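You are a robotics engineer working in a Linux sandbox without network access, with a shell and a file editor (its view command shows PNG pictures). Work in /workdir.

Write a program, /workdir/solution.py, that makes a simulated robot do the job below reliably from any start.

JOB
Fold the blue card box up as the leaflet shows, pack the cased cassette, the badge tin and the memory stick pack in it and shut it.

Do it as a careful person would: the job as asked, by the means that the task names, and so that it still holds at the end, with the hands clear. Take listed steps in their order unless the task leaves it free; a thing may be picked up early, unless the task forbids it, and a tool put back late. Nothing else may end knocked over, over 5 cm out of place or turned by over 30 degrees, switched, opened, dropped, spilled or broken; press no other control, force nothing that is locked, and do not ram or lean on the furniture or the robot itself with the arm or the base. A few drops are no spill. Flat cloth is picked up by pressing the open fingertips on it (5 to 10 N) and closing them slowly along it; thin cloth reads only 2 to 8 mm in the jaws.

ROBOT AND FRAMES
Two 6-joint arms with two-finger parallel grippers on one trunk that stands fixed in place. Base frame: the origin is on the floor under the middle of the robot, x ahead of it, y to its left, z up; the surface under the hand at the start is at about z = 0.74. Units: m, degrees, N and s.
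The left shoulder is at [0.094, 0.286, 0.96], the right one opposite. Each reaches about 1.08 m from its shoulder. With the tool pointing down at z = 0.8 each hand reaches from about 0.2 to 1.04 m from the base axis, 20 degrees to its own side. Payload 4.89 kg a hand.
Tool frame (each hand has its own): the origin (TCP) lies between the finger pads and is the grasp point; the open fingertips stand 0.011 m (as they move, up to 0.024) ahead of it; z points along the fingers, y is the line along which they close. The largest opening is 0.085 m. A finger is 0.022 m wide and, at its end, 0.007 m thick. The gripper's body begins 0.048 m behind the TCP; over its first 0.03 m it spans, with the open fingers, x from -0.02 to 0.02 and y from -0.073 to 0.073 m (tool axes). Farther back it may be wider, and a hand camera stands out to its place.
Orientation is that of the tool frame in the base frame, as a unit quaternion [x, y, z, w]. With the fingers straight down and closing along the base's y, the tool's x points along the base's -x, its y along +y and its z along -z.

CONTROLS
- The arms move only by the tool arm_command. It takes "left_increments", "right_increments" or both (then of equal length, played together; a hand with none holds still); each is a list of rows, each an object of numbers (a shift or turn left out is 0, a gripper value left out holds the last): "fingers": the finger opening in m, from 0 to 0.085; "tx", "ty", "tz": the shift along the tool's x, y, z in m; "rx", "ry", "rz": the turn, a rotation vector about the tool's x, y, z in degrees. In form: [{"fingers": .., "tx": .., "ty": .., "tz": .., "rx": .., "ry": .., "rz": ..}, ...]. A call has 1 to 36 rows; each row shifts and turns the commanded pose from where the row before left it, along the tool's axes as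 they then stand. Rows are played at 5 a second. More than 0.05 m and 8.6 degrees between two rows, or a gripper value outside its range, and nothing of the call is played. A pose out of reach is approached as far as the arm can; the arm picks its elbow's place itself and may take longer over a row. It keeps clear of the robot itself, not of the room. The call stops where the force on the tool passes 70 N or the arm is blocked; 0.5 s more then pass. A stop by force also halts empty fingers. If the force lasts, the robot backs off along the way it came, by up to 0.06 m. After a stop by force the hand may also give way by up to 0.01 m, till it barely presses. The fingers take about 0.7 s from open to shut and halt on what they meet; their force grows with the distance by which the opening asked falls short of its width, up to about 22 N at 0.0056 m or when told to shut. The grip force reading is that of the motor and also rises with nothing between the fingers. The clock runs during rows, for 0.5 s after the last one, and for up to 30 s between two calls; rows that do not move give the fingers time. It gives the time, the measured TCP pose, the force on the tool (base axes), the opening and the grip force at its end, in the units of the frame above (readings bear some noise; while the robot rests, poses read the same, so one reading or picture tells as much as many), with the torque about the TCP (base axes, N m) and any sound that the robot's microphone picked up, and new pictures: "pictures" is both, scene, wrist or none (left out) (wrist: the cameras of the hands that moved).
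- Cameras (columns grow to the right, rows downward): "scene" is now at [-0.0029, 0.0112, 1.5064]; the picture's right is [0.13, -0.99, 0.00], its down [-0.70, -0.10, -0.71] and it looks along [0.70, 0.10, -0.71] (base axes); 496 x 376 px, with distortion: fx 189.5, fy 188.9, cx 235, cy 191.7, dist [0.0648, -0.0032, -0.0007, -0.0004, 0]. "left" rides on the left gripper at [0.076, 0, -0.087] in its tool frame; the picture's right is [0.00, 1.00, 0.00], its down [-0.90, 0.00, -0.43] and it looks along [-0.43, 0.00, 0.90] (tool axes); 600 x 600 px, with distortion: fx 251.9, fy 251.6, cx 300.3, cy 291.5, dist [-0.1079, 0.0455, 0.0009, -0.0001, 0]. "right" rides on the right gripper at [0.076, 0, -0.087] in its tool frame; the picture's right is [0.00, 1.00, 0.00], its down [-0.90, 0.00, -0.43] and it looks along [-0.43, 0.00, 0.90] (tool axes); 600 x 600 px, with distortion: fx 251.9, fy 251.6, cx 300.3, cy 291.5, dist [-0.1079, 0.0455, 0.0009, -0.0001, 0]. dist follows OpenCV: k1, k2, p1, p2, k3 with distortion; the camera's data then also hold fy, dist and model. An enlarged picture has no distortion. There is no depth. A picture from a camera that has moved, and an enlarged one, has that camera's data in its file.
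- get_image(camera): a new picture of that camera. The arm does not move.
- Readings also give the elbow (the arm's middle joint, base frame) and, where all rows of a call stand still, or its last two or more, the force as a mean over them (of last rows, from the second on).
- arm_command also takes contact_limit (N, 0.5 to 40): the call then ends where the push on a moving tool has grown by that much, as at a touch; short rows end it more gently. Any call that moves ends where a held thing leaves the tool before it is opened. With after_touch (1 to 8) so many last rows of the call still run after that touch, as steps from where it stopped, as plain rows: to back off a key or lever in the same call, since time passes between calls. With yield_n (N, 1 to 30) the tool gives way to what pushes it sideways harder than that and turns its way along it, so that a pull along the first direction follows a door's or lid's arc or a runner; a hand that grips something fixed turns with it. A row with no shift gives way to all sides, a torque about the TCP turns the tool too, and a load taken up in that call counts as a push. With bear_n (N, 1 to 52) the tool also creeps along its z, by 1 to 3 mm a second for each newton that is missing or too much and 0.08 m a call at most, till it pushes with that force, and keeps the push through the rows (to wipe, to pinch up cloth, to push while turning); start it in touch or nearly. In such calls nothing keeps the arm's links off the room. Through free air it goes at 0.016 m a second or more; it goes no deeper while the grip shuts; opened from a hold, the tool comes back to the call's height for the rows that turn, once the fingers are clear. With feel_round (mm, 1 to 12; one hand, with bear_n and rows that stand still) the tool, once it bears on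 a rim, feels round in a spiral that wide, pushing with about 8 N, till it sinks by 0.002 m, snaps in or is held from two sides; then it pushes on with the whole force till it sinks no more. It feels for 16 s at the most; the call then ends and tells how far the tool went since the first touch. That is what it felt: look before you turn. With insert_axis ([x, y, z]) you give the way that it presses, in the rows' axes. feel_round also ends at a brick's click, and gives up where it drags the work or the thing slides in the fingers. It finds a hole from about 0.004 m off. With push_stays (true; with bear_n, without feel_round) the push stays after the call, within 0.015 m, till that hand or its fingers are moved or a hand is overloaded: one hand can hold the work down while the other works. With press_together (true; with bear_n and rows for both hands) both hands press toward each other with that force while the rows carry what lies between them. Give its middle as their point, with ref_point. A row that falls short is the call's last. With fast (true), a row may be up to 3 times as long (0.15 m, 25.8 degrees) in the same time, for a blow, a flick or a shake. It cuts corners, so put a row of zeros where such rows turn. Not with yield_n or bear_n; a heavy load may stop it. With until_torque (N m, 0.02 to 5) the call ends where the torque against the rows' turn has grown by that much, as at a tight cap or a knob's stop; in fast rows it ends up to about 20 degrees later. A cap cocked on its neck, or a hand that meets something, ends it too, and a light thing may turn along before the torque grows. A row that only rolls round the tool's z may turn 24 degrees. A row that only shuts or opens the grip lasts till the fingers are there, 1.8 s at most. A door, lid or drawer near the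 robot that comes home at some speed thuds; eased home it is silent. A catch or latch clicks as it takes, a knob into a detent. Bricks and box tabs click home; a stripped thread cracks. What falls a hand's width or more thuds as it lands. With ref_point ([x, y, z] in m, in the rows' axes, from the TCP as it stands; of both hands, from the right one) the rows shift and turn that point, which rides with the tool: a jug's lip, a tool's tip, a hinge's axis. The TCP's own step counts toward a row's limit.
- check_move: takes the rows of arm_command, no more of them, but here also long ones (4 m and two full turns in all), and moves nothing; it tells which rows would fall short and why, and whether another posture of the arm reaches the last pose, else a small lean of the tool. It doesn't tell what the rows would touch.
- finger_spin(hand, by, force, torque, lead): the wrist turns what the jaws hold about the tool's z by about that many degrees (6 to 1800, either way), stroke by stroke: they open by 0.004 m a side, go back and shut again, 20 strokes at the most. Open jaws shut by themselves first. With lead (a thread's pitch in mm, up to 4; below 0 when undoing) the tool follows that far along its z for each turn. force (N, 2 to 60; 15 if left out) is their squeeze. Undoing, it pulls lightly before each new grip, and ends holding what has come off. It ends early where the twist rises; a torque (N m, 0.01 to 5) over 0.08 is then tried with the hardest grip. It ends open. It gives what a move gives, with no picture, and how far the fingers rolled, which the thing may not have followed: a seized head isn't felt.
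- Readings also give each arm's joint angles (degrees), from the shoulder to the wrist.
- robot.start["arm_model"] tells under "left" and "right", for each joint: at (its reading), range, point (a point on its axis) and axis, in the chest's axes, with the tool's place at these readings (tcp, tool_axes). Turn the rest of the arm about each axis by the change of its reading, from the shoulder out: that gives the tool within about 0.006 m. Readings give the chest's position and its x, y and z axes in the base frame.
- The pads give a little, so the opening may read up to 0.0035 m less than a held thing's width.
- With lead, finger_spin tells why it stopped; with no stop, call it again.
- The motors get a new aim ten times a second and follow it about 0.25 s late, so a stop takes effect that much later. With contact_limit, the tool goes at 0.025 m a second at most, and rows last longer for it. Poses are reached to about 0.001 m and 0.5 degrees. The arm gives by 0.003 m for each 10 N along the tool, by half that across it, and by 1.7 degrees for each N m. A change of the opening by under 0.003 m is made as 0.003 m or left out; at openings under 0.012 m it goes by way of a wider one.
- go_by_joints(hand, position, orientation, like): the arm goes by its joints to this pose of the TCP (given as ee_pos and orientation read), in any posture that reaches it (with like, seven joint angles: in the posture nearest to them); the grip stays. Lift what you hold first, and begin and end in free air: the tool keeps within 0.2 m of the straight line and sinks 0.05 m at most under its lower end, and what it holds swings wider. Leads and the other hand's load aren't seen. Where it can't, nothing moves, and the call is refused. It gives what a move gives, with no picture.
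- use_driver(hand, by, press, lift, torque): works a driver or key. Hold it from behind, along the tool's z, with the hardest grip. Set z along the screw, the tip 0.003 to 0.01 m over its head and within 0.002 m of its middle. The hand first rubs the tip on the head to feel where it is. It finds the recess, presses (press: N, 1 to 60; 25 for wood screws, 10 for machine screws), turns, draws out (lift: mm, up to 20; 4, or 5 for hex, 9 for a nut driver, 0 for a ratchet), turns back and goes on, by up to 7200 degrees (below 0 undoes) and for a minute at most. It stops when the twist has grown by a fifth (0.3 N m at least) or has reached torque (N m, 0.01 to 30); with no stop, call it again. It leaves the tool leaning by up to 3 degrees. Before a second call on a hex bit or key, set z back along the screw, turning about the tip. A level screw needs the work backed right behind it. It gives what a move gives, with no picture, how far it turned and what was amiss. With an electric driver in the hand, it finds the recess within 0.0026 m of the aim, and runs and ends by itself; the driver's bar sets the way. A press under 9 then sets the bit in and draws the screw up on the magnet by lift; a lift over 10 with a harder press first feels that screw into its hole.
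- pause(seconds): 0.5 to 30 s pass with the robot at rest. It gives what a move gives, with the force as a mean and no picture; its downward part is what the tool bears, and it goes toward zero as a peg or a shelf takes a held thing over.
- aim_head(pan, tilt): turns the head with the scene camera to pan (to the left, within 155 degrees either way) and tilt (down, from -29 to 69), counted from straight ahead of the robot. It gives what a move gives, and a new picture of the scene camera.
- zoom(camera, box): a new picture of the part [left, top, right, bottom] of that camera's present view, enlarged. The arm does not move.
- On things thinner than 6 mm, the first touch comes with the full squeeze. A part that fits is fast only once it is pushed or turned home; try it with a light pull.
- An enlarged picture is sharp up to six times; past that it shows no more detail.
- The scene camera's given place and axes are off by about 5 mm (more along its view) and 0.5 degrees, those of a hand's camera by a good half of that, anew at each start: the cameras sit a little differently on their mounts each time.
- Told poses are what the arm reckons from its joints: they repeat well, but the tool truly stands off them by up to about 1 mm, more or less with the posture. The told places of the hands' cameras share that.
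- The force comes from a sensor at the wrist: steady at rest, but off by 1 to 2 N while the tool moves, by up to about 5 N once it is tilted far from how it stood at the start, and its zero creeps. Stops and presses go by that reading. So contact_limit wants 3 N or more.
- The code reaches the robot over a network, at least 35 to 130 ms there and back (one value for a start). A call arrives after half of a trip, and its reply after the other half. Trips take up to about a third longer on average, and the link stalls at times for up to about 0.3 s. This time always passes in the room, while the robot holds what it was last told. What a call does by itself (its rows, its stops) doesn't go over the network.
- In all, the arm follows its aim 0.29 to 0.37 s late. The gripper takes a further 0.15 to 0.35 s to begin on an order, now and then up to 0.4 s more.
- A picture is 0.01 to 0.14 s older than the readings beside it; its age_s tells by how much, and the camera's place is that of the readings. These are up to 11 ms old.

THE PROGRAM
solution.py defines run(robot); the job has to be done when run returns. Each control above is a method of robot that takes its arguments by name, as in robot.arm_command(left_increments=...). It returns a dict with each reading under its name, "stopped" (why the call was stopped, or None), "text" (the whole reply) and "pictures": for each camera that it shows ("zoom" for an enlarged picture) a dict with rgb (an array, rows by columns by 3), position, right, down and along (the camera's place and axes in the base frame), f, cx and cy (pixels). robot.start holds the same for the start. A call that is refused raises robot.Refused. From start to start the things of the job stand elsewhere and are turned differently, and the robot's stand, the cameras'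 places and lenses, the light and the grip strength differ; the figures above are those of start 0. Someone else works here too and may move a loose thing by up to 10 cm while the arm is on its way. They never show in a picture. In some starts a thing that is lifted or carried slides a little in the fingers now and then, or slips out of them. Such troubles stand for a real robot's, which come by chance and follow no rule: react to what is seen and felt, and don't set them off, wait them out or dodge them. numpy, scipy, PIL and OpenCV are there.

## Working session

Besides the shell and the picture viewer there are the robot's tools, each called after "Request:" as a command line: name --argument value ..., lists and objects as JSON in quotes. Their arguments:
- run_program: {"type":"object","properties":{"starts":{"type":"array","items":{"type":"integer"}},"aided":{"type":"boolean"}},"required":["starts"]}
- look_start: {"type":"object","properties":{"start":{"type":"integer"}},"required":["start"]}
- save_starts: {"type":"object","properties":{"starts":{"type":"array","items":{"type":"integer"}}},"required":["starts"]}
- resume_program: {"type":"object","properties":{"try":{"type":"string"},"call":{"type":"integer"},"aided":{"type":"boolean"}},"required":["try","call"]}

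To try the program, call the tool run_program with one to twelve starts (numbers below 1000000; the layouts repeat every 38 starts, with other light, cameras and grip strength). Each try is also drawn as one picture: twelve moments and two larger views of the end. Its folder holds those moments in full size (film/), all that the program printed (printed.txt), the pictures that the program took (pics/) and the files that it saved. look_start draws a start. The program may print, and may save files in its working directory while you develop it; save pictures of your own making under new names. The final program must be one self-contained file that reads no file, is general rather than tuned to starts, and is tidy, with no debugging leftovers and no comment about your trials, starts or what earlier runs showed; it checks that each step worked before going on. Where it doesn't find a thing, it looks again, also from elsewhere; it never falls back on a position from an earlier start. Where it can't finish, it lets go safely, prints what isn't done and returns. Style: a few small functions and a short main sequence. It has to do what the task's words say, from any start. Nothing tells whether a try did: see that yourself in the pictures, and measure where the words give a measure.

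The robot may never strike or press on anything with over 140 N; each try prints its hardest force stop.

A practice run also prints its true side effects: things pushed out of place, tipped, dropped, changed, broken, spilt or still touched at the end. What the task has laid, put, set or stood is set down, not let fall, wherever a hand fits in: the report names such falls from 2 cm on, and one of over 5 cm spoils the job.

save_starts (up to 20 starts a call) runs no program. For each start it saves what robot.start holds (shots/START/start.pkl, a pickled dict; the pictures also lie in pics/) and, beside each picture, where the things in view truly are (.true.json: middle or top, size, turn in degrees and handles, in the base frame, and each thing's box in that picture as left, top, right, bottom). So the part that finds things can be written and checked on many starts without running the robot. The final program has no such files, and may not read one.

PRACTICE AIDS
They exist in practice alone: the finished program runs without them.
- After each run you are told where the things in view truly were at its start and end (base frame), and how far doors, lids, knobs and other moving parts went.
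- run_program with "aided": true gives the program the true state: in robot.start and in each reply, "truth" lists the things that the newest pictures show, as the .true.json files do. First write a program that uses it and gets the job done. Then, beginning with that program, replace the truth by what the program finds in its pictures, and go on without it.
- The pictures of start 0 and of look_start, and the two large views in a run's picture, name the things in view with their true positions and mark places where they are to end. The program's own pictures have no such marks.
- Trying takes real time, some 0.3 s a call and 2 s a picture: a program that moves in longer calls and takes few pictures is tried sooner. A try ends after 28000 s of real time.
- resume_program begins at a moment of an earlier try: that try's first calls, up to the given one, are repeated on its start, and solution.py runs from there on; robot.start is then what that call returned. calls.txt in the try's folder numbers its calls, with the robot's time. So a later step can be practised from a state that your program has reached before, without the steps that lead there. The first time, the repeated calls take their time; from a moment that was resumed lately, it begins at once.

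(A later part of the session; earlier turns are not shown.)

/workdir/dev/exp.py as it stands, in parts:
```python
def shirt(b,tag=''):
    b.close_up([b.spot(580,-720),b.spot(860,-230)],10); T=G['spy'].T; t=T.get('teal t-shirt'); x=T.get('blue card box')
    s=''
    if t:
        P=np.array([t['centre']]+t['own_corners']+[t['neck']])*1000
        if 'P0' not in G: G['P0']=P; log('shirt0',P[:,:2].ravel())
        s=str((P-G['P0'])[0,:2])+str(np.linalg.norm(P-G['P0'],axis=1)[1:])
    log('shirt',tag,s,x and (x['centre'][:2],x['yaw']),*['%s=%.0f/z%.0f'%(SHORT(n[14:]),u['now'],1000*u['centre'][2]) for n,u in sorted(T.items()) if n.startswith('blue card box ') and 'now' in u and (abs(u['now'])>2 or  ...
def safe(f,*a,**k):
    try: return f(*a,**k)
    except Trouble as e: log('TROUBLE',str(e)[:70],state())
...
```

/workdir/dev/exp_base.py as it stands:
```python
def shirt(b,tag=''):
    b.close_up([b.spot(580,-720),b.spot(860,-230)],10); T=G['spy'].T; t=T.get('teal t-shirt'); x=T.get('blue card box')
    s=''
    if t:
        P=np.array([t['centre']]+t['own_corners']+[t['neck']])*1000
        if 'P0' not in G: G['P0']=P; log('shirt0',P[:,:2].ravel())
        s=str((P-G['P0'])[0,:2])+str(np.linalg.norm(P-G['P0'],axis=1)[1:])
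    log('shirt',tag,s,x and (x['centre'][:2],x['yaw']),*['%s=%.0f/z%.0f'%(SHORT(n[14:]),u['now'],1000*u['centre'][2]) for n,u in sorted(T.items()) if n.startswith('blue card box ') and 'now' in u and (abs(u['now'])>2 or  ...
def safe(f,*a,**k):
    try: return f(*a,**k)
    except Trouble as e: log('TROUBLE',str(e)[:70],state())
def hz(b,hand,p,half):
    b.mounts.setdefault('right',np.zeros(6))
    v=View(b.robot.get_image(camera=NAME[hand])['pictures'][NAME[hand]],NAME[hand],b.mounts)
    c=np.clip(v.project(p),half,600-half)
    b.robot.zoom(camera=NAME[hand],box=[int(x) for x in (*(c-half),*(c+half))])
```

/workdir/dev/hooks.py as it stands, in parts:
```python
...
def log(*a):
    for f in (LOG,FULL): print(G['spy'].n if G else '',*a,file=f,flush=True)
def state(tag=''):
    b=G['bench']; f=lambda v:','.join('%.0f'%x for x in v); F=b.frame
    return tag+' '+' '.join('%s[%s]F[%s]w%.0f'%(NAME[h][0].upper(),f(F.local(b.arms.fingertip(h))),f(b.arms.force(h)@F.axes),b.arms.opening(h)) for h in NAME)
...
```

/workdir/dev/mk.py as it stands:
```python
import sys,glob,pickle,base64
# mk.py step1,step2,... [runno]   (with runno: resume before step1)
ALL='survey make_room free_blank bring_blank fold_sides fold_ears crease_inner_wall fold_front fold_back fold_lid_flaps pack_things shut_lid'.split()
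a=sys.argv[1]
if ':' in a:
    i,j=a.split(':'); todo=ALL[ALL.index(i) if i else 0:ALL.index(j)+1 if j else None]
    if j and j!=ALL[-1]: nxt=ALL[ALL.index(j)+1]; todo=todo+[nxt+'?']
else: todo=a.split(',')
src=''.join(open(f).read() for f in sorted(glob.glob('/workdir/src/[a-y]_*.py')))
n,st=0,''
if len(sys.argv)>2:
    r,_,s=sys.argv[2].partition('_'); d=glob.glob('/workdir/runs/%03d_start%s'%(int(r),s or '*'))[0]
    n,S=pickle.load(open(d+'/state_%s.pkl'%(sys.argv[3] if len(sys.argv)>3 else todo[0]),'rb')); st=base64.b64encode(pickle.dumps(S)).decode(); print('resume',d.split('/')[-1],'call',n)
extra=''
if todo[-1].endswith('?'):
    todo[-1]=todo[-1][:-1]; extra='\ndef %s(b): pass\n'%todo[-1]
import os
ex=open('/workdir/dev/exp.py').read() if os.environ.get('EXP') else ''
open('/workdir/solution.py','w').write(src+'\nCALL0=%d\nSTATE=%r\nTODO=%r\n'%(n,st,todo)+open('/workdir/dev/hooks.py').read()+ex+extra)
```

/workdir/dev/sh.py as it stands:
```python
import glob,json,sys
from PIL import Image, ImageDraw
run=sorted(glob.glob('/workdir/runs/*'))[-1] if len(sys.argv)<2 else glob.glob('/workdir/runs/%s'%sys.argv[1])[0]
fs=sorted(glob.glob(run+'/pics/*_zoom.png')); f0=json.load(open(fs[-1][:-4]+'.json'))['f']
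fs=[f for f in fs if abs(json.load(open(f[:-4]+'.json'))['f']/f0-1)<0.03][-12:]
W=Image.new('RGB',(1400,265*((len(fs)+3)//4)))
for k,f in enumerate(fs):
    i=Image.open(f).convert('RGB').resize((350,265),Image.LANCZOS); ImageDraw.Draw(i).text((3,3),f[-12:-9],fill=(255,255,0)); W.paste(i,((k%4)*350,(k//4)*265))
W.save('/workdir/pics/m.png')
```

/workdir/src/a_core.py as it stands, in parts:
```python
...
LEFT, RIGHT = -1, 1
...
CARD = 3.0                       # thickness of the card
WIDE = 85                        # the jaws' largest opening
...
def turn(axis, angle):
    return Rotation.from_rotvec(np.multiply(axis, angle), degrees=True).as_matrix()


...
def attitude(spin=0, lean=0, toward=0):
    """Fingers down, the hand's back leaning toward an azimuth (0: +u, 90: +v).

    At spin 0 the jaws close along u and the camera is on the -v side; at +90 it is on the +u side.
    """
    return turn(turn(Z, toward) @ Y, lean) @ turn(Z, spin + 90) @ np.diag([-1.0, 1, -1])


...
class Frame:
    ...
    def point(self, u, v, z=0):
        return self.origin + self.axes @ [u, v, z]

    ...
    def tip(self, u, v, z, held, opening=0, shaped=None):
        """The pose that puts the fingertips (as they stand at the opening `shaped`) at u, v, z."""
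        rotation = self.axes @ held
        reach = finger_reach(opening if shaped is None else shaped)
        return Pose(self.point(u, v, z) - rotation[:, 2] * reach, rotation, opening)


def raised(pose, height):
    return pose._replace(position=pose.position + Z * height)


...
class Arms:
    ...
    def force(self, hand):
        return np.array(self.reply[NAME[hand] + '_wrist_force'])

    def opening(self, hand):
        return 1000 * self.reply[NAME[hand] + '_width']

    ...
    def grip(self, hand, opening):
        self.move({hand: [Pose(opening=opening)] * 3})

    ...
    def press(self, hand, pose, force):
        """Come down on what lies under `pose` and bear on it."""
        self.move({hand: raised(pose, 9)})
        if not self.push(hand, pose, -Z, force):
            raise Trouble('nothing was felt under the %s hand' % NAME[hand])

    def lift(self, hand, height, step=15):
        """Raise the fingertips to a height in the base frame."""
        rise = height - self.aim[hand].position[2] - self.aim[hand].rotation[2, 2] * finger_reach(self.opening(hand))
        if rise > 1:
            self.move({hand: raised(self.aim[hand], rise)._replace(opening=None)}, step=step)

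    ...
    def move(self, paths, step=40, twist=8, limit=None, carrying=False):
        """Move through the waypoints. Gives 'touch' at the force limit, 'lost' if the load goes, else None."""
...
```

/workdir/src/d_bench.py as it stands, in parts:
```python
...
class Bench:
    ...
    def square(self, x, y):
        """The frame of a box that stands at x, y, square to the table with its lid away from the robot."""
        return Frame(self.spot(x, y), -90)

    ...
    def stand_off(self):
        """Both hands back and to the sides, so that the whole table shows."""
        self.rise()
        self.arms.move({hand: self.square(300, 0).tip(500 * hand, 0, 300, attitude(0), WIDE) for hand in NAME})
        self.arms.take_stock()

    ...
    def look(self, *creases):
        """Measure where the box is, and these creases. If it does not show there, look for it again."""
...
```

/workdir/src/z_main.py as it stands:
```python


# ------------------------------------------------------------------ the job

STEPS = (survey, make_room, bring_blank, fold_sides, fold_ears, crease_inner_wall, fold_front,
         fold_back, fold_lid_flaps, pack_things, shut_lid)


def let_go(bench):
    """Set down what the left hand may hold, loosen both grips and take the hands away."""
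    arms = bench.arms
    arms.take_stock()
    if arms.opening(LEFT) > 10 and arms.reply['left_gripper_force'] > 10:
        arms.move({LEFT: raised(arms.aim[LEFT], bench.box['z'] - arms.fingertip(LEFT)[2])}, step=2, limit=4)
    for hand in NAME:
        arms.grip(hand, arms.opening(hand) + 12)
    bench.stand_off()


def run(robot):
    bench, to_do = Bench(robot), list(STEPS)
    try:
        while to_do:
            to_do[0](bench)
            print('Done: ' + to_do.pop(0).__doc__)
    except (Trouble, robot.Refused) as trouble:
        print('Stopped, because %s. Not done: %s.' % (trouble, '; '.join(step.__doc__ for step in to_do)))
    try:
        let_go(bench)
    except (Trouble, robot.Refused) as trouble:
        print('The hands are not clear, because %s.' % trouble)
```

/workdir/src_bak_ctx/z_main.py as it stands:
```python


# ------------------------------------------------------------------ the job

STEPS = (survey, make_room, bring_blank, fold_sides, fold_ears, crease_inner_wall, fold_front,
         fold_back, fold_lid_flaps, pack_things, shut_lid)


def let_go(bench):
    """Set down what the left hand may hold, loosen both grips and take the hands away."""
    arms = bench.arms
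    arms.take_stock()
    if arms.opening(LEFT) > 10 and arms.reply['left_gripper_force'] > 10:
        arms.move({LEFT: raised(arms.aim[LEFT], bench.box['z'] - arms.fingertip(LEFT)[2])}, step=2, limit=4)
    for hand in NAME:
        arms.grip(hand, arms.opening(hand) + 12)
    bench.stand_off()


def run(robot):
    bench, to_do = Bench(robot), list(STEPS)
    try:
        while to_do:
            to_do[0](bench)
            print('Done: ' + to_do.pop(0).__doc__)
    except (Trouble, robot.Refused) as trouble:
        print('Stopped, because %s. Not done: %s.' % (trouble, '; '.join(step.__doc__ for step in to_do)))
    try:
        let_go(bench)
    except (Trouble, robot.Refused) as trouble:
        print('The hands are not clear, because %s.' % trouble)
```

Request:
resume_program --try "048_start47" --call 111 --aided true

```text
start 47: the program ran to its end; ended at 314 s after 45 calls; force stops 0; side effects: merch tee was pushed out of place; picture: runs/071_start47/film.png
truly, at the start (base frame, m): blue card box middle [0.646, -0.172, 0.742], turned 162.0 degrees; cased cassette middle [0.687, 0.114, 0.775], turned -18.0 degrees; blue card box inside top [0.645, -0.174, 0.744], turned 162.0 degrees; badge tin middle [0.476, 0.132, 0.749], turned -93.0 degrees; memory stick pack middle [0.803, 0.103, 0.748], turned 52.0 degrees; cover nut middle [0.654, 0.39, 0.855], turned -90.0 degrees; head cover middle [0.654, 0.39, 0.827], turned -90.0 degrees; tape echo mix knob middle [0.6, 0.306, 0.778], turned to 135.0 degrees (shut 0.0, open 270.0); tape echo repeat knob middle [0.6, 0.348, 0.778], turned to 135.0 degrees (shut 0.0, open 270.0); tape echo middle [0.689, 0.39, 0.8], turned -90.0 degrees; tape echo time knob middle [0.6, 0.39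, 0.778], turned to 135.0 degrees (shut 0.0, open 270.0); blue card box left lid wing middle [0.687, -0.393, 0.743], turned to -0.0 degrees (shut 90.0, open 0.0); teal t-shirt middle [0.674, -0.508, 0.767], its own corners (two of the hem, then the upper outer ends) [[0.62, -0.531, 0.746], [0.646, -0.484, 0.742], [0.684, -0.541, 0.741], [0.672, -0.361, 0.748]], the middle of its top edge [0.715, -0.47, 0.742], 20% lying open; blue card box lid middle [0.585, -0.356, 0.743], turned to -0.0 degrees (shut 90.0, open 0.0); blue card box left back ear middle [0.727, -0.303, 0.743], turned to -0.0 degrees (shut 90.0, open 0.0); blue card box back wall middle [0.614, -0.266, 0.743], turned to 0.1 degrees (shut 90.0, open 0.0)
truly, at the end (base frame, m): blue card box middle [0.629, -0.105, 0.744], turned 167.0 degrees; cased cassette middle [0.488, 0.382, 0.775], turned 0.0 degrees; blue card box inside top [0.629, -0.107, 0.746], turned 167.0 degrees; badge tin middle [0.488, 0.291, 0.749], turned -101.0 degrees; memory stick pack middle [0.489, 0.201, 0.748], turned 0.0 degrees; blue card box lid middle [0.585, -0.293, 0.746], turned to 0.5 degrees (shut 90.0, open 0.0); blue card box back wall middle [0.607, -0.202, 0.744], turned to 0.1 degrees (shut 90.0, open 0.0); blue card box right lid wing middle [0.478, -0.271, 0.743], turned to 1.0 degrees (shut 90.0, open 0.0); blue card box left lid wing middle [0.691, -0.321, 0.748], turned to -1.3 degrees (shut 90.0, open 0.0); blue card box right back ear middle [0.491, -0.174, 0.742], turned to 0.8 degrees (shut 90.0, open 0.0); blue card box lid flap middle [0.565, -0.38, 0.747], turned to -0.7 degrees (shut 90.0, open 0.0); blue card box left back ear middle [0.723, -0.228, 0.747], turned to 0.7 degrees (shut 90.0, open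 0.0); blue card box right side middle [0.513, -0.078, 0.742], turned to 1.1 degrees (shut 90.0, open 0.0); blue card box left side middle [0.745, -0.132, 0.747], turned to 0.1 degrees (shut 90.0, open 0.0); teal t-shirt middle [0.671, -0.449, 0.762], its own corners (two of the hem, then the upper outer ends) [[0.602, -0.493, 0.748], [0.641, -0.463, 0.741], [0.683, -0.538, 0.741], [0.675, -0.315, 0.747]], the middle of its top edge [0.711, -0.446, 0.742], 24% lying open; blue card box front wall middle [0.651, -0.008, 0.744], turned to -0.0 degrees (shut 90.0, open 0.0)
truly, parts that move: tape echo mix knob turns from 0 (shut) to 270 (open) degrees: 135 at the start, 135 to 135 on the way, 135 at the end; tape echo repeat knob turns from 0 (shut) to 270 (open) degrees: 135 at the start, 135 to 135 on the way, 135 at the end; tape echo time knob turns from 0 (shut) to 270 (open) degrees: 135 at the start, 135 to 135 on the way, 135 at the end; blue card box left lid wing turns from 90 (shut) to 0 (open) degrees: -0 at the start, -4.6 to 7.2 on the way, -1.3 at the end; blue card box lid turns from 90 (shut) to 0 (open) degrees: -0 at the start, -0.4 to 8 on the way, 0.5 at the end; blue card box left back ear turns from 90 (shut) to 0 (open) degrees: -0 at the start, -0 to 0.7 on the way, 0.7 at the end; blue card box back wall turns from 90 (shut) to 0 (open) degrees: 0.1 at the start, -1 to 0.8 on the way, 0.1 at the end; blue card box right front ear turns from 90 (shut) to 0 (open) degrees: 0.2 at the start, 0.2 to 0.2 on the way, 0.2 at the end
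```

```bash
cd /workdir; cut -c1-160 runs/071_start47/log.txt; python3 dev/sh.py
```

```text
111 == exp t=0
113 look 0.72 644.9,-172.3,-198.4 T(646,-172,162,0)
115 shirt   ([0.646, -0.172], 162.0) lf=-0/z745
122 predrag L[-6,150,6]F[-1,3,14]w0 R[224,419,301]F[-0,-0,-1]w85
123 shirt0 [ 671. -493.  618. -526.  643. -483.  684. -541.  668. -315.  716. -465.]
123 shirt  [0. 0.][0. 0. 0. 0. 0.] ([0.644, -0.116], 162.0)
123 tip [ 668. -315.  752.]
130 down L[-7,148,6]F[-2,-2,30]w0 R[-74,158,12]F[-0,1,3]w70
131 pinched L[-6,149,6]F[-0,-2,30]w0 R[-75,158,8]F[-3,1,14]w3
132   STOP stopped in row 3 (right hand): the held thing left the tool; the commanded pose is now the
132 up60 L[-6,149,8]F[-1,-1,4]w0 R[-73,158,59]F[-0,1,-1]w0
133 shirt  [0. 4.][ 1.   1.4  0.  13.   5. ] ([0.641, -0.115], 163.0) llw=2/z744 lf=1/z745
136 down L[-6,149,8]F[-1,0,3]w0 R[-80,170,13]F[-1,1,6]w66
137 pinched L[-5,149,9]F[1,-1,4]w0 R[-82,170,12]F[-7,4,20]w4
138   STOP stopped in row 3 (right hand): the held thing left the tool; the commanded pose is now the
138 up60 L[-6,150,9]F[-2,-0,1]w0 R[-77,169,61]F[-0,0,-1]w1
139 shirt  [ 0. 18.][ 9.3  5.1  1.   8.8 11.2] ([0.605, -0.102], 171.0) fw=0/z744 lbe=0/z746 llw=1/z746 ls=0/z746
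142 down L[-6,149,9]F[-2,-0,1]w0 R[-84,181,13]F[-0,1,5]w71
143 pinched L[-6,149,9]F[-1,-0,1]w0 R[-85,183,11]F[-4,4,23]w13
144 up60 L[-7,151,17]F[-1,2,12]w0 R[-80,181,56]F[0,-1,-10]w9
145 shirt  [-3. 35.][14.9  7.1  2.  16.6 19.9] ([0.627, -0.108], 165.0) bw=-1/z750 fw=0/z751 lbe=0/z761 llw=7/z762 ls=0/z761 lid=1/z750 lf=0/z750 rlw=4/z742 rs=
146 up85 L[-7,150,12]F[-3,-2,7]w0 R[-82,182,89]F[2,3,-5]w8
147 shirt  [-2. 39.][23.  11.1  2.2  3.  21.9] ([0.626, -0.107], 165.0) llw=-1/z748 lid=5/z748 lf=-0/z755 rlw=1/z748
148 up110 L[-8,149,17]F[-4,-4,13]w0 R[-80,182,111]F[2,4,-9]w8
149 shirt  [-3. 43.][36.9 20.1  3.2  2.2 22.8] ([0.626, -0.107], 166.0) llw=-1/z752 lid=8/z751 lf=1/z764 rlw=1/z752
154 light L[-6,149,11]F[-2,-0,-0]w0 R[-105,242,130]F[-1,1,-0]w85
156 shirt  [ 0. 44.][36.8 20.1  3.2  8.6 19.6] ([0.629, -0.105], 167.0) bw=0/z744 fw=-0/z744 lbe=1/z747 llw=-1/z748 ls=0/z747 lid=0/z746 lf=-1/z747
156 done t=314
```

View /workdir/pics/m.png

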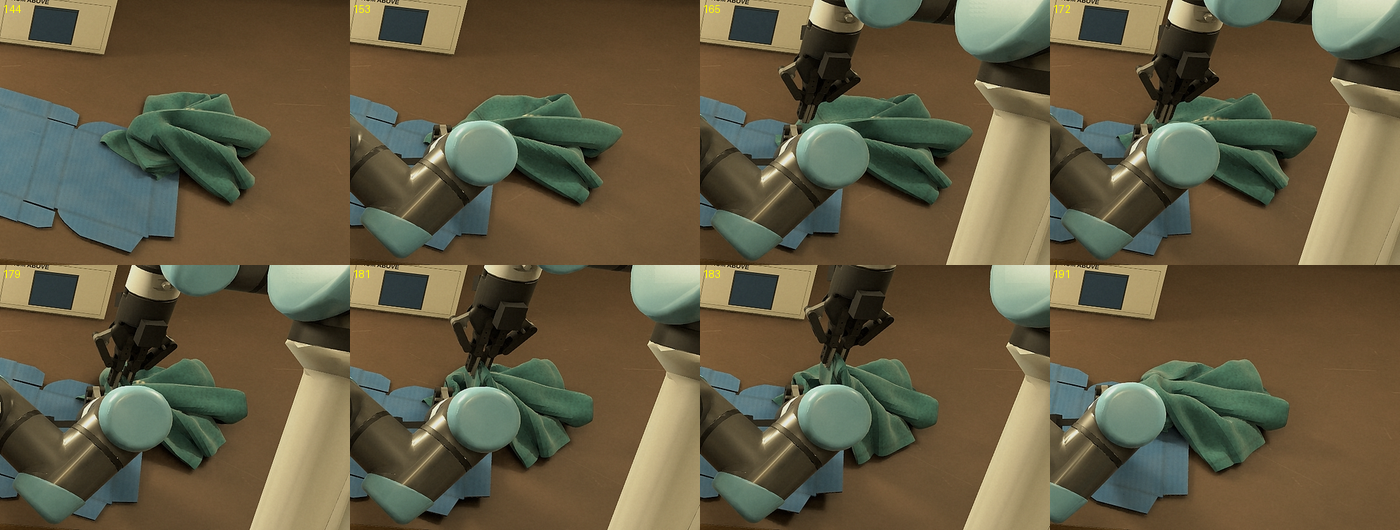

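```bash
cd /workdir; for r in 037 038 039 040 041 058 059 060 061 062 063; do echo "== $r"; grep -h "R\[" runs/${r}_start*/log.txt | sed -E 's/^[0-9]+ //; s/L\[[^]]*\]F(\[[^]]*\])w[0-9]+/L\1/' | cut -c1-62 | head -14 | paste - - ; done
```

```text
== 037
== 038
pull10 L[3,-1,33] R[-54,266,13]F[-1,-8,2]w10	pull20 L[2,0,32] R[-55,276,18]F[1,-6,1]w10
pull30 L[3,0,33] R[-58,287,22]F[1,-3,-0]w10	pull40 L[3,0,33] R[-59,297,27]F[1,-4,-1]w10
pull50 L[2,0,32] R[-61,305,32]F[1,-7,-1]w10	pull60 L[2,1,32] R[-63,313,32]F[1,-13,-2]w10
pull70 L[1,4,32] R[-65,322,32]F[2,-15,-3]w10	pull80 L[1,5,32] R[-67,336,33]F[2,-4,-0]w9
pull90 L[1,4,31] R[-69,346,33]F[2,-5,-0]w9	pull100 L[1,5,31] R[-71,355,33]F[2,-6,-1]w9
pull110 L[1,4,32] R[-73,365,32]F[3,-7,-1]w9	pull120 L[1,5,32] R[-75,373,32]F[4,-9,-1]w9
pull130 L[-0,6,31] R[-77,383,32]F[5,-12,-1]w9	pull140 L[0,6,31] R[-79,393,32]F[4,-11,-1]w9
== 039
== 040
pressed L[6,-3,37] R[-75,328,9]F[3,-1,32]w54	pull20 L[-2,15,34] R[-75,328,9]F[4,-2,33]w54
pull40 L[-1,3,11] R[-75,328,9]F[5,-2,33]w54	pull60 L[-2,1,10] R[-75,328,9]F[5,-2,33]w54
pull80 L[-1,5,10] R[-75,328,9]F[4,-2,33]w54	pull100 L[-2,6,10] R[-75,328,9]F[5,-2,33]w54
pull120 L[-1,6,11] R[-75,328,9]F[5,-2,33]w54	pull140 L[-2,6,10] R[-75,328,9]F[5,-2,33]w54
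pull160 L[-2,6,10] R[-75,328,9]F[4,-2,33]w54	pull180 L[-1,6,10] R[-75,328,9]F[5,-2,33]w54
pull200 L[-1,2,11] R[-75,329,1]F[2,-1,22]w58	
== 041
pinched L[3,-2,34] R[-56,223,8]F[4,1,17]w6	pull20 L[5,-2,35] R[-58,234,13]F[1,-1,0]w6
pull40 L[4,-2,34] R[-63,253,19]F[1,-3,-0]w6	pull60 L[3,-2,34] R[-67,271,26]F[2,-8,-1]w5
pull80 L[-2,9,33] R[-68,284,28]F[5,-22,-3]w5	pull100 L[-3,15,31] R[-73,302,28]F[6,-25,-3]w4
pull120 L[-3,12,30] R[-79,331,30]F[1,-2,0]w4	pull140 L[-3,11,31] R[-83,351,30]F[0,-2,0]w4
pull160 L[-2,10,31] R[-87,370,29]F[1,-4,0]w4	dragged L[-2,6,10] R[-116,521,31]F[-1,-1,0]w4
== 058
predrag L[-1,3,10] R[224,419,301]F[-0,-0,-0]w85	pinched L[-1,2,24] R[-61,164,7]F[2,-0,15]w3
u10 L[0,2,24] R[-63,173,12]F[-1,-1,-1]w3	u20 L[0,2,25] R[-66,183,11]F[-0,-1,-0]w3
u30 L[-0,2,24] R[-70,192,12]F[0,-2,-0]w3	u40 L[-0,3,24] R[-72,201,12]F[1,-3,0]w3
u50 L[-1,3,24] R[-75,210,12]F[2,-6,-0]w3	u60 L[-3,5,23] R[-77,217,12]F[4,-13,-0]w3
u70 L[-4,8,22] R[-80,226,12]F[3,-16,0]w3	u80 L[-5,11,21] R[-83,233,12]F[4,-21,0]w3
u90 L[-4,10,22] R[-86,245,12]F[4,-16,0]w3	u100 L[-3,10,22] R[-90,253,12]F[4,-17,0]w3
u110 L[-4,12,21] R[-92,261,12]F[5,-21,0]w3	u120 L[-1,8,23] R[-96,273,11]F[4,-16,0]w3
== 059
predrag L[-3,8,21] R[224,420,300]F[-0,-0,-0]w85	pinched L[2,6,51] R[-60,167,7]F[5,1,18]w3
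u40 L[2,6,52] R[-71,202,11]F[3,-4,-1]w3	u50 L[2,6,52] R[-73,210,11]F[7,-8,-0]w3
u60 L[0,7,51] R[-76,218,11]F[7,-12,-0]w3	u70 L[-1,8,51] R[-79,224,11]F[9,-21,0]w3
u80 L[-3,11,51] R[-81,231,11]F[10,-30,0]w3	u90 L[-2,12,51] R[-88,245,12]F[0,-18,-1]w2
u100 L[-2,15,50] R[-89,251,11]F[4,-28,-1]w2	u110 L[-2,14,51] R[-96,270,12]F[-0,-1,-0]w0
u120 L[-2,14,50] R[-99,280,12]F[-0,-2,-0]w0	u130 L[-1,10,54] R[-101,289,13]F[-1,-0,-0]w0
u140 L[-2,10,54] R[-104,298,12]F[-0,-1,-0]w0	u150 L[-1,9,54] R[-107,308,13]F[-1,-0,-0]w0
== 060
predrag L[-3,7,23] R[224,420,301]F[-1,-0,-0]w85	
== 061
== 062
covered 1583 (array([ 653.3, -420.1]), np.float64(-362.2844436	
== 063
covered 1580 (array([ 653.2, -420.2]), np.float64(-362.3716785	covered 1568 (array([ 656. , -377.9]), np.float64(-321.3716785
covered 1550 (array([ 656.6, -361.7]), np.float64(-305.3716785	
```

```bash
cd /workdir; cp dev/exp_base.py dev/exp.py; cat >> dev/exp.py <<'E'
def exp(bench):
    arms=bench.arms
    bench.look(); bench.stand_off(); shirt(bench)
    F=bench.frame
    hold=bench.square(*F.point(30,235)[:2]).tip(0,0,CARD+5,attitude(-90,35,240),0)
    arms.move({LEFT:raised(hold,60)})
    arms.press(LEFT,hold,32); log(state('held'))
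    held=attitude(90,10,200)
    at=lambda u,v,z,o=None:F.tip(u,v,z,turn(Z,0)@attitude(180,10,180),o,0)
    arms.move({RIGHT:[at(-80,190,130,70),at(-80,190,55)]})
    arms.move({RIGHT:at(-80,190,CARD-1)},step=5); log(state('down'))
    arms.grip(RIGHT,0); log(state('pinched')); shirt(bench)
    for k,u in enumerate(range(-90,-231,-10)):
        safe(arms.move,{RIGHT:at(u,190+(u+80)/5,8)},step=4); log(state('%d'%u))
        if np.linalg.norm(arms.force(RIGHT))>40 or arms.opening(RIGHT)<0.7 or arms.force(LEFT)[2]<10: break
        if k%2==0: shirt(bench)
    shirt(bench)
    arms.grip(RIGHT,50); arms.lift(RIGHT,870); arms.move({RIGHT: bench.square(300, 0).tip(500, 0, 300, attitude(0), WIDE)}); shirt(bench)
E
EXP=1 python3 dev/mk.py exp 48_47 bring_blank
```

```text
resume 048_start47 call 111
```

Request:
resume_program --try "048_start47" --call 111 --aided true

```text
start 47: the program ran to its end; ended at 280 s after 40 calls; force stops 0; side effects: merch tee was pushed out of place; packing bench is still touched; set box lid is still touched; set box left dust is still touched; merch tee is still touched; set box does not stay where it was left; picture: runs/072_start47/film.png
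truly, at the start (base frame, m): blue card box middle [0.646, -0.172, 0.742], turned 162.0 degrees; cased cassette middle [0.687, 0.114, 0.775], turned -18.0 degrees; blue card box inside top [0.645, -0.174, 0.744], turned 162.0 degrees; badge tin middle [0.476, 0.132, 0.749], turned -93.0 degrees; memory stick pack middle [0.803, 0.103, 0.748], turned 52.0 degrees; cover nut middle [0.654, 0.39, 0.855], turned -90.0 degrees; head cover middle [0.654, 0.39, 0.827], turned -90.0 degrees; tape echo mix knob middle [0.6, 0.306, 0.778], turned to 135.0 degrees (shut 0.0, open 270.0); tape echo repeat knob middle [0.6, 0.348, 0.778], turned to 135.0 degrees (shut 0.0, open 270.0); tape echo middle [0.689, 0.39, 0.8], turned -90.0 degrees; tape echo time knob middle [0.6, 0.39, 0.778], turned to 135.0 degrees (shut 0.0, open 270.0); blue card box left lid wing middle [0.687, -0.393, 0.743], turned to -0.0 degrees (shut 90.0, open 0.0); teal t-shirt middle [0.674, -0.508, 0.767], its own corners (two of the hem, then the upper outer ends) [[0.62, -0.531, 0.746], [0.646, -0.484, 0.742], [0.684, -0.541, 0.741], [0.672, -0.361, 0.748]], the middle of its top edge [0.715, -0.47, 0.742], 20% lying open; blue card box lid middle [0.585, -0.356, 0.743], turned to -0.0 degrees (shut 90.0, open 0.0); blue card box left back ear middle [0.727, -0.303, 0.743], turned to -0.0 degrees (shut 90.0, open 0.0); blue card box back wall middle [0.614, -0.266, 0.743], turned to 0.1 degrees (shut 90.0, open 0.0)
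truly, at the end (base frame, m): blue card box middle [0.49, -0.443, 1.023], turned 92.0 degrees; cased cassette middle [0.488, 0.382, 0.775], turned 0.0 degrees; blue card box inside top [0.489, -0.443, 1.025], turned 92.0 degrees; badge tin middle [0.488, 0.291, 0.749], turned -101.0 degrees; memory stick pack middle [0.489, 0.201, 0.748], turned 0.0 degrees; blue card box lid middle [0.298, -0.45, 1.037], turned to -4.3 degrees (shut 90.0, open 0.0); blue card box left lid wing middle [0.3, -0.559, 1.041], turned to -9.4 degrees (shut 90.0, open 0.0); blue card box lid flap middle [0.209, -0.453, 1.037], turned to -2.0 degrees (shut 90.0, open 0.0); blue card box back wall middle [0.392, -0.446, 1.035], turned to -3.5 degrees (shut 90.0, open 0.0); blue card box left back ear middle [0.398, -0.564, 1.044], turned to -0.1 degrees (shut 90.0, open 0.0); teal t-shirt middle [0.213, -0.438, 0.941], its own corners (two of the hem, then the upper outer ends) [[0.298, -0.35, 0.874], [0.268, -0.423, 0.732], [0.197, -0.552, 0.809], [0.296, -0.477, 1.041]], the middle of its top edge [0.204, -0.504, 1.035], 14% lying open; blue card box right lid wing middle [0.291, -0.344, 1.022], turned to -31.4 degrees (shut 90.0, open 0.0); blue card box right back ear middle [0.388, -0.327, 1.03], turned to 1.0 degrees (shut 90.0, open 0.0); blue card box left side middle [0.495, -0.562, 1.03], turned to 0.5 degrees (shut 90.0, open 0.0); blue card box right front ear middle [0.586, -0.321, 1.003], turned to 0.7 degrees (shut 90.0, open 0.0); blue card box right side middle [0.486, -0.324, 1.016], turned to 1.1 degrees (shut 90.0, open 0.0)
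truly, parts that move: tape echo mix knob turns from 0 (shut) to 270 (open) degrees: 135 at the start, 135 to 135 on the way, 135 at the end; tape echo repeat knob turns from 0 (shut) to 270 (open) degrees: 135 at the start, 135 to 135 on the way, 135 at the end; tape echo time knob turns from 0 (shut) to 270 (open) degrees: 135 at the start, 135 to 135 on the way, 135 at the end; blue card box left lid wing turns from 90 (shut) to 0 (open) degrees: -0 at the start, -9.4 to 0.6 on the way, -9.4 at the end; blue card box lid turns from 90 (shut) to 0 (open) degrees: -0 at the start, -4.4 to 2.8 on the way, -4.3 at the end; blue card box left back ear turns from 90 (shut) to 0 (open) degrees: -0 at the start, -0.1 to -0 on the way, -0.1 at the end; blue card box back wall turns from 90 (shut) to 0 (open) degrees: 0.1 at the start, -3.5 to 2.3 on the way, -3.5 at the end; blue card box right front ear turns from 90 (shut) to 0 (open) degrees: 0.2 at the start, 0.2 to 0.7 on the way, 0.7 at the end
```

```bash
cd /workdir; cut -c1-160 runs/072_start47/log.txt; python3 dev/sh.py
```

```text
111 == exp t=0
113 look 0.72 644.9,-172.3,-198.4 T(646,-172,162,0)
115 shirt   ([0.646, -0.172], 162.0) lf=-0/z745
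119 held L[28,231,7]F[5,-6,31]w0 R[225,419,301]F[-1,0,-0]w85
121 down L[27,231,7]F[-0,-3,28]w0 R[-81,191,11]F[0,0,3]w70
122 pinched L[30,232,8]F[8,-2,30]w0 R[-88,191,8]F[-18,1,7]w4
123 shirt0 [ 672. -506.  619. -531.  646. -484.  684. -541.  672. -367.  714. -469.]
123 shirt  [0. 0.][0. 0. 0. 0. 0.] ([0.638, -0.171], 163.0) bw=-0/z744 lbe=0/z746 lfe=0/z746 llw=-2/z745 ls=-0/z746 lf=1/z744
124 -90 L[30,232,8]F[7,-3,30]w0 R[-88,190,8]F[1,4,-1]w4
125 shirt  [0. 0.][0.  0.  0.  1.4 1. ] ([0.638, -0.171], 163.0) bw=-0/z744 lbe=0/z747 lfe=0/z747 llw=-2/z746 ls=-0/z747 lid=0/z744 lf=1/z744
126 -100 L[26,231,8]F[-6,-1,27]w0 R[-93,187,8]F[16,4,3]w4
127 -110 L[22,229,8]F[-15,-3,27]w0 R[-100,185,8]F[25,5,9]w4
128 shirt  [4. 0.][ 2.4  0.   0.  14.   2.2] ([0.649, -0.171], 163.0) bw=-0/z744 lbe=0/z747 lfe=0/z747 llw=-6/z745 ls=-0/z747 lid=0/z744 lf=0/z744
129 -120 L[22,229,8]F[-15,-4,27]w0 R[-110,184,9]F[25,6,9]w4
130 -130 L[22,229,8]F[-15,-3,27]w0 R[-120,182,9]F[27,6,9]w4
131 shirt  [ 9. -2.][ 5.1  2.8  1.  34.1  7.1] ([0.671, -0.174], 163.0) bw=-0/z744 lbe=0/z748 lfe=0/z748 llw=-5/z746 ls=-0/z748 lid=0/z744 lf=0/z744
132 -140 L[22,229,7]F[-14,-4,26]w0 R[-130,179,10]F[26,6,11]w4
133 -150 L[23,230,7]F[-14,-3,26]w0 R[-141,177,10]F[26,5,12]w4
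134 shirt  [16. -3.][ 7.3  2.   2.2 54.2 18.7] ([0.691, -0.176], 163.0) bw=-0/z745 lbe=0/z750 lfe=0/z750 llw=-5/z747 ls=-0/z750 lid=0/z745 lf=-0/z745 rlw=2/z741
135 -160 L[23,229,7]F[-14,-3,26]w0 R[-151,175,11]F[26,7,12]w4
136 -170 L[22,229,6]F[-16,-4,25]w0 R[-161,173,11]F[27,7,14]w4
137 shirt  [24. -5.][12.1  8.1  5.4 75.3 34.8] ([0.711, -0.177], 163.0) bw=-0/z746 lbe=0/z751 lfe=0/z751 llw=-6/z748 ls=-0/z751 lid=0/z745 lf=-1/z745 rlw=2/z741
138 -180 L[23,229,6]F[-15,-4,25]w0 R[-171,171,11]F[26,6,15]w4
139 -190 L[23,229,6]F[-15,-4,25]w0 R[-181,169,12]F[27,6,15]w4
140 shirt  [32. -5.][19.1 17.5  8.2 96.5 51.5] ([0.731, -0.179], 163.0) bw=-0/z746 lbe=0/z751 lfe=0/z751 llw=-5/z749 ls=-0/z751 lid=0/z746 lf=-1/z745
141 -200 L[23,230,7]F[-13,-3,25]w0 R[-189,166,12]F[31,6,14]w4
142 -210 L[26,231,5]F[-4,-3,25]w0 R[-210,164,10]F[-1,1,2]w12
143 shirt  [14.  4.][ 17.8   9.8   9.2 119.6  36.7] ([0.761, -0.185], 165.0) bw=0/z746 lbe=-0/z751 llw=-9/z749 ls=-0/z751 lid=0/z747 lf=-1/z748
144 -220 L[26,231,5]F[-4,-3,25]w0 R[-218,162,9]F[2,1,3]w12
145 -230 L[26,231,5]F[-5,-4,25]w0 R[-228,160,9]F[2,1,3]w12
146 shirt  [23.  3.][ 17.8  10.8  10.2 138.3  48.2] ([0.78, -0.187], 165.0) bw=1/z746 lbe=-0/z750 llw=-9/z748 ls=0/z753 lid=1/z747 lf=-1/z747 rs=1/z744
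147 shirt  [23.  3.][ 17.8  10.8  10.2 138.3  48.2] ([0.78, -0.187], 165.0) bw=1/z746 lbe=-0/z750 llw=-9/z748 ls=0/z753 lid=1/z747 lf=-1/z747 rs=1/z744
150   NOTE the left wrist leant on something, up to 29 N
151 shirt  [-460.   68.][391.8 382.4 496.8 488.  589.2] ([0.49, -0.443], 92.0) bw=-4/z1035 lbe=-0/z1044 llw=-9/z1041 ls=0/z1030 lid=-4/z1037 lf=-2/z1037 rbe=1/z
151 done t=280
```

View /workdir/pics/m.png

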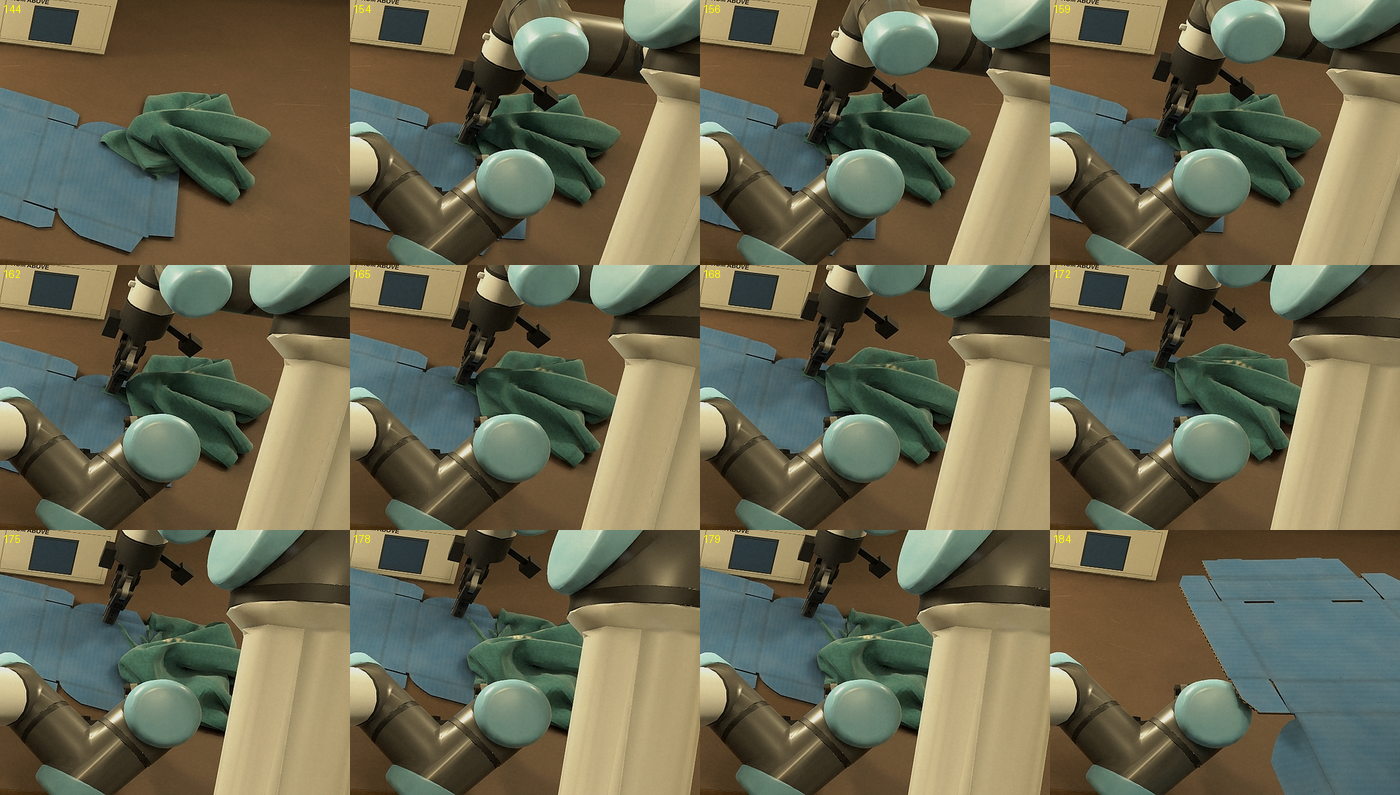

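```bash
cd /workdir; cat dev/all.sh dev/final.sh dev/lg.sh; bash dev/all.sh; tail -c 300 solution.py
```

```text
#!/bin/bash
cd /workdir; python3 dev/mk.py $(sed -n '/^STEPS/,/)/p' src/z_main.py | tr -d '\n ' | sed 's/STEPS=(//; s/)//')
#!/bin/bash
cd /workdir; cat src/[a-z]_*.py > solution.py; python3 -m py_compile solution.py && wc -l solution.py; python3 -m pyflakes solution.py 2>/dev/null
#!/bin/bash
# lg.sh [run_start] [file]
if [ -z "$1" ] || [ "$1" = last ]; then n=$(ls /workdir/runs | tail -1 | cut -c1-3); ds=$(ls -d /workdir/runs/${n}_*); else ds=$(ls -d /workdir/runs/$(printf %03d ${1%%_*})_start$( [[ $1 == *_* ]] && echo ${1##*_} || echo '*')); fi
for d in $ds; do echo "### $(basename $d)"; cat $d/${2:-log}.txt; done
!='rgb'},'aim':{h:tuple(p) for h,p in b.arms.aim.items()}}),open('state_%s.pkl'%st.__name__,'wb'))
        try: st(b)
        except Exception as e:
            log('FAILED',traceback.format_exc()[-700:]); print('FAILED in',st.__name__,repr(e)); return
    log('done t=%.0f'%spy.t)
def stop(b): pass
```

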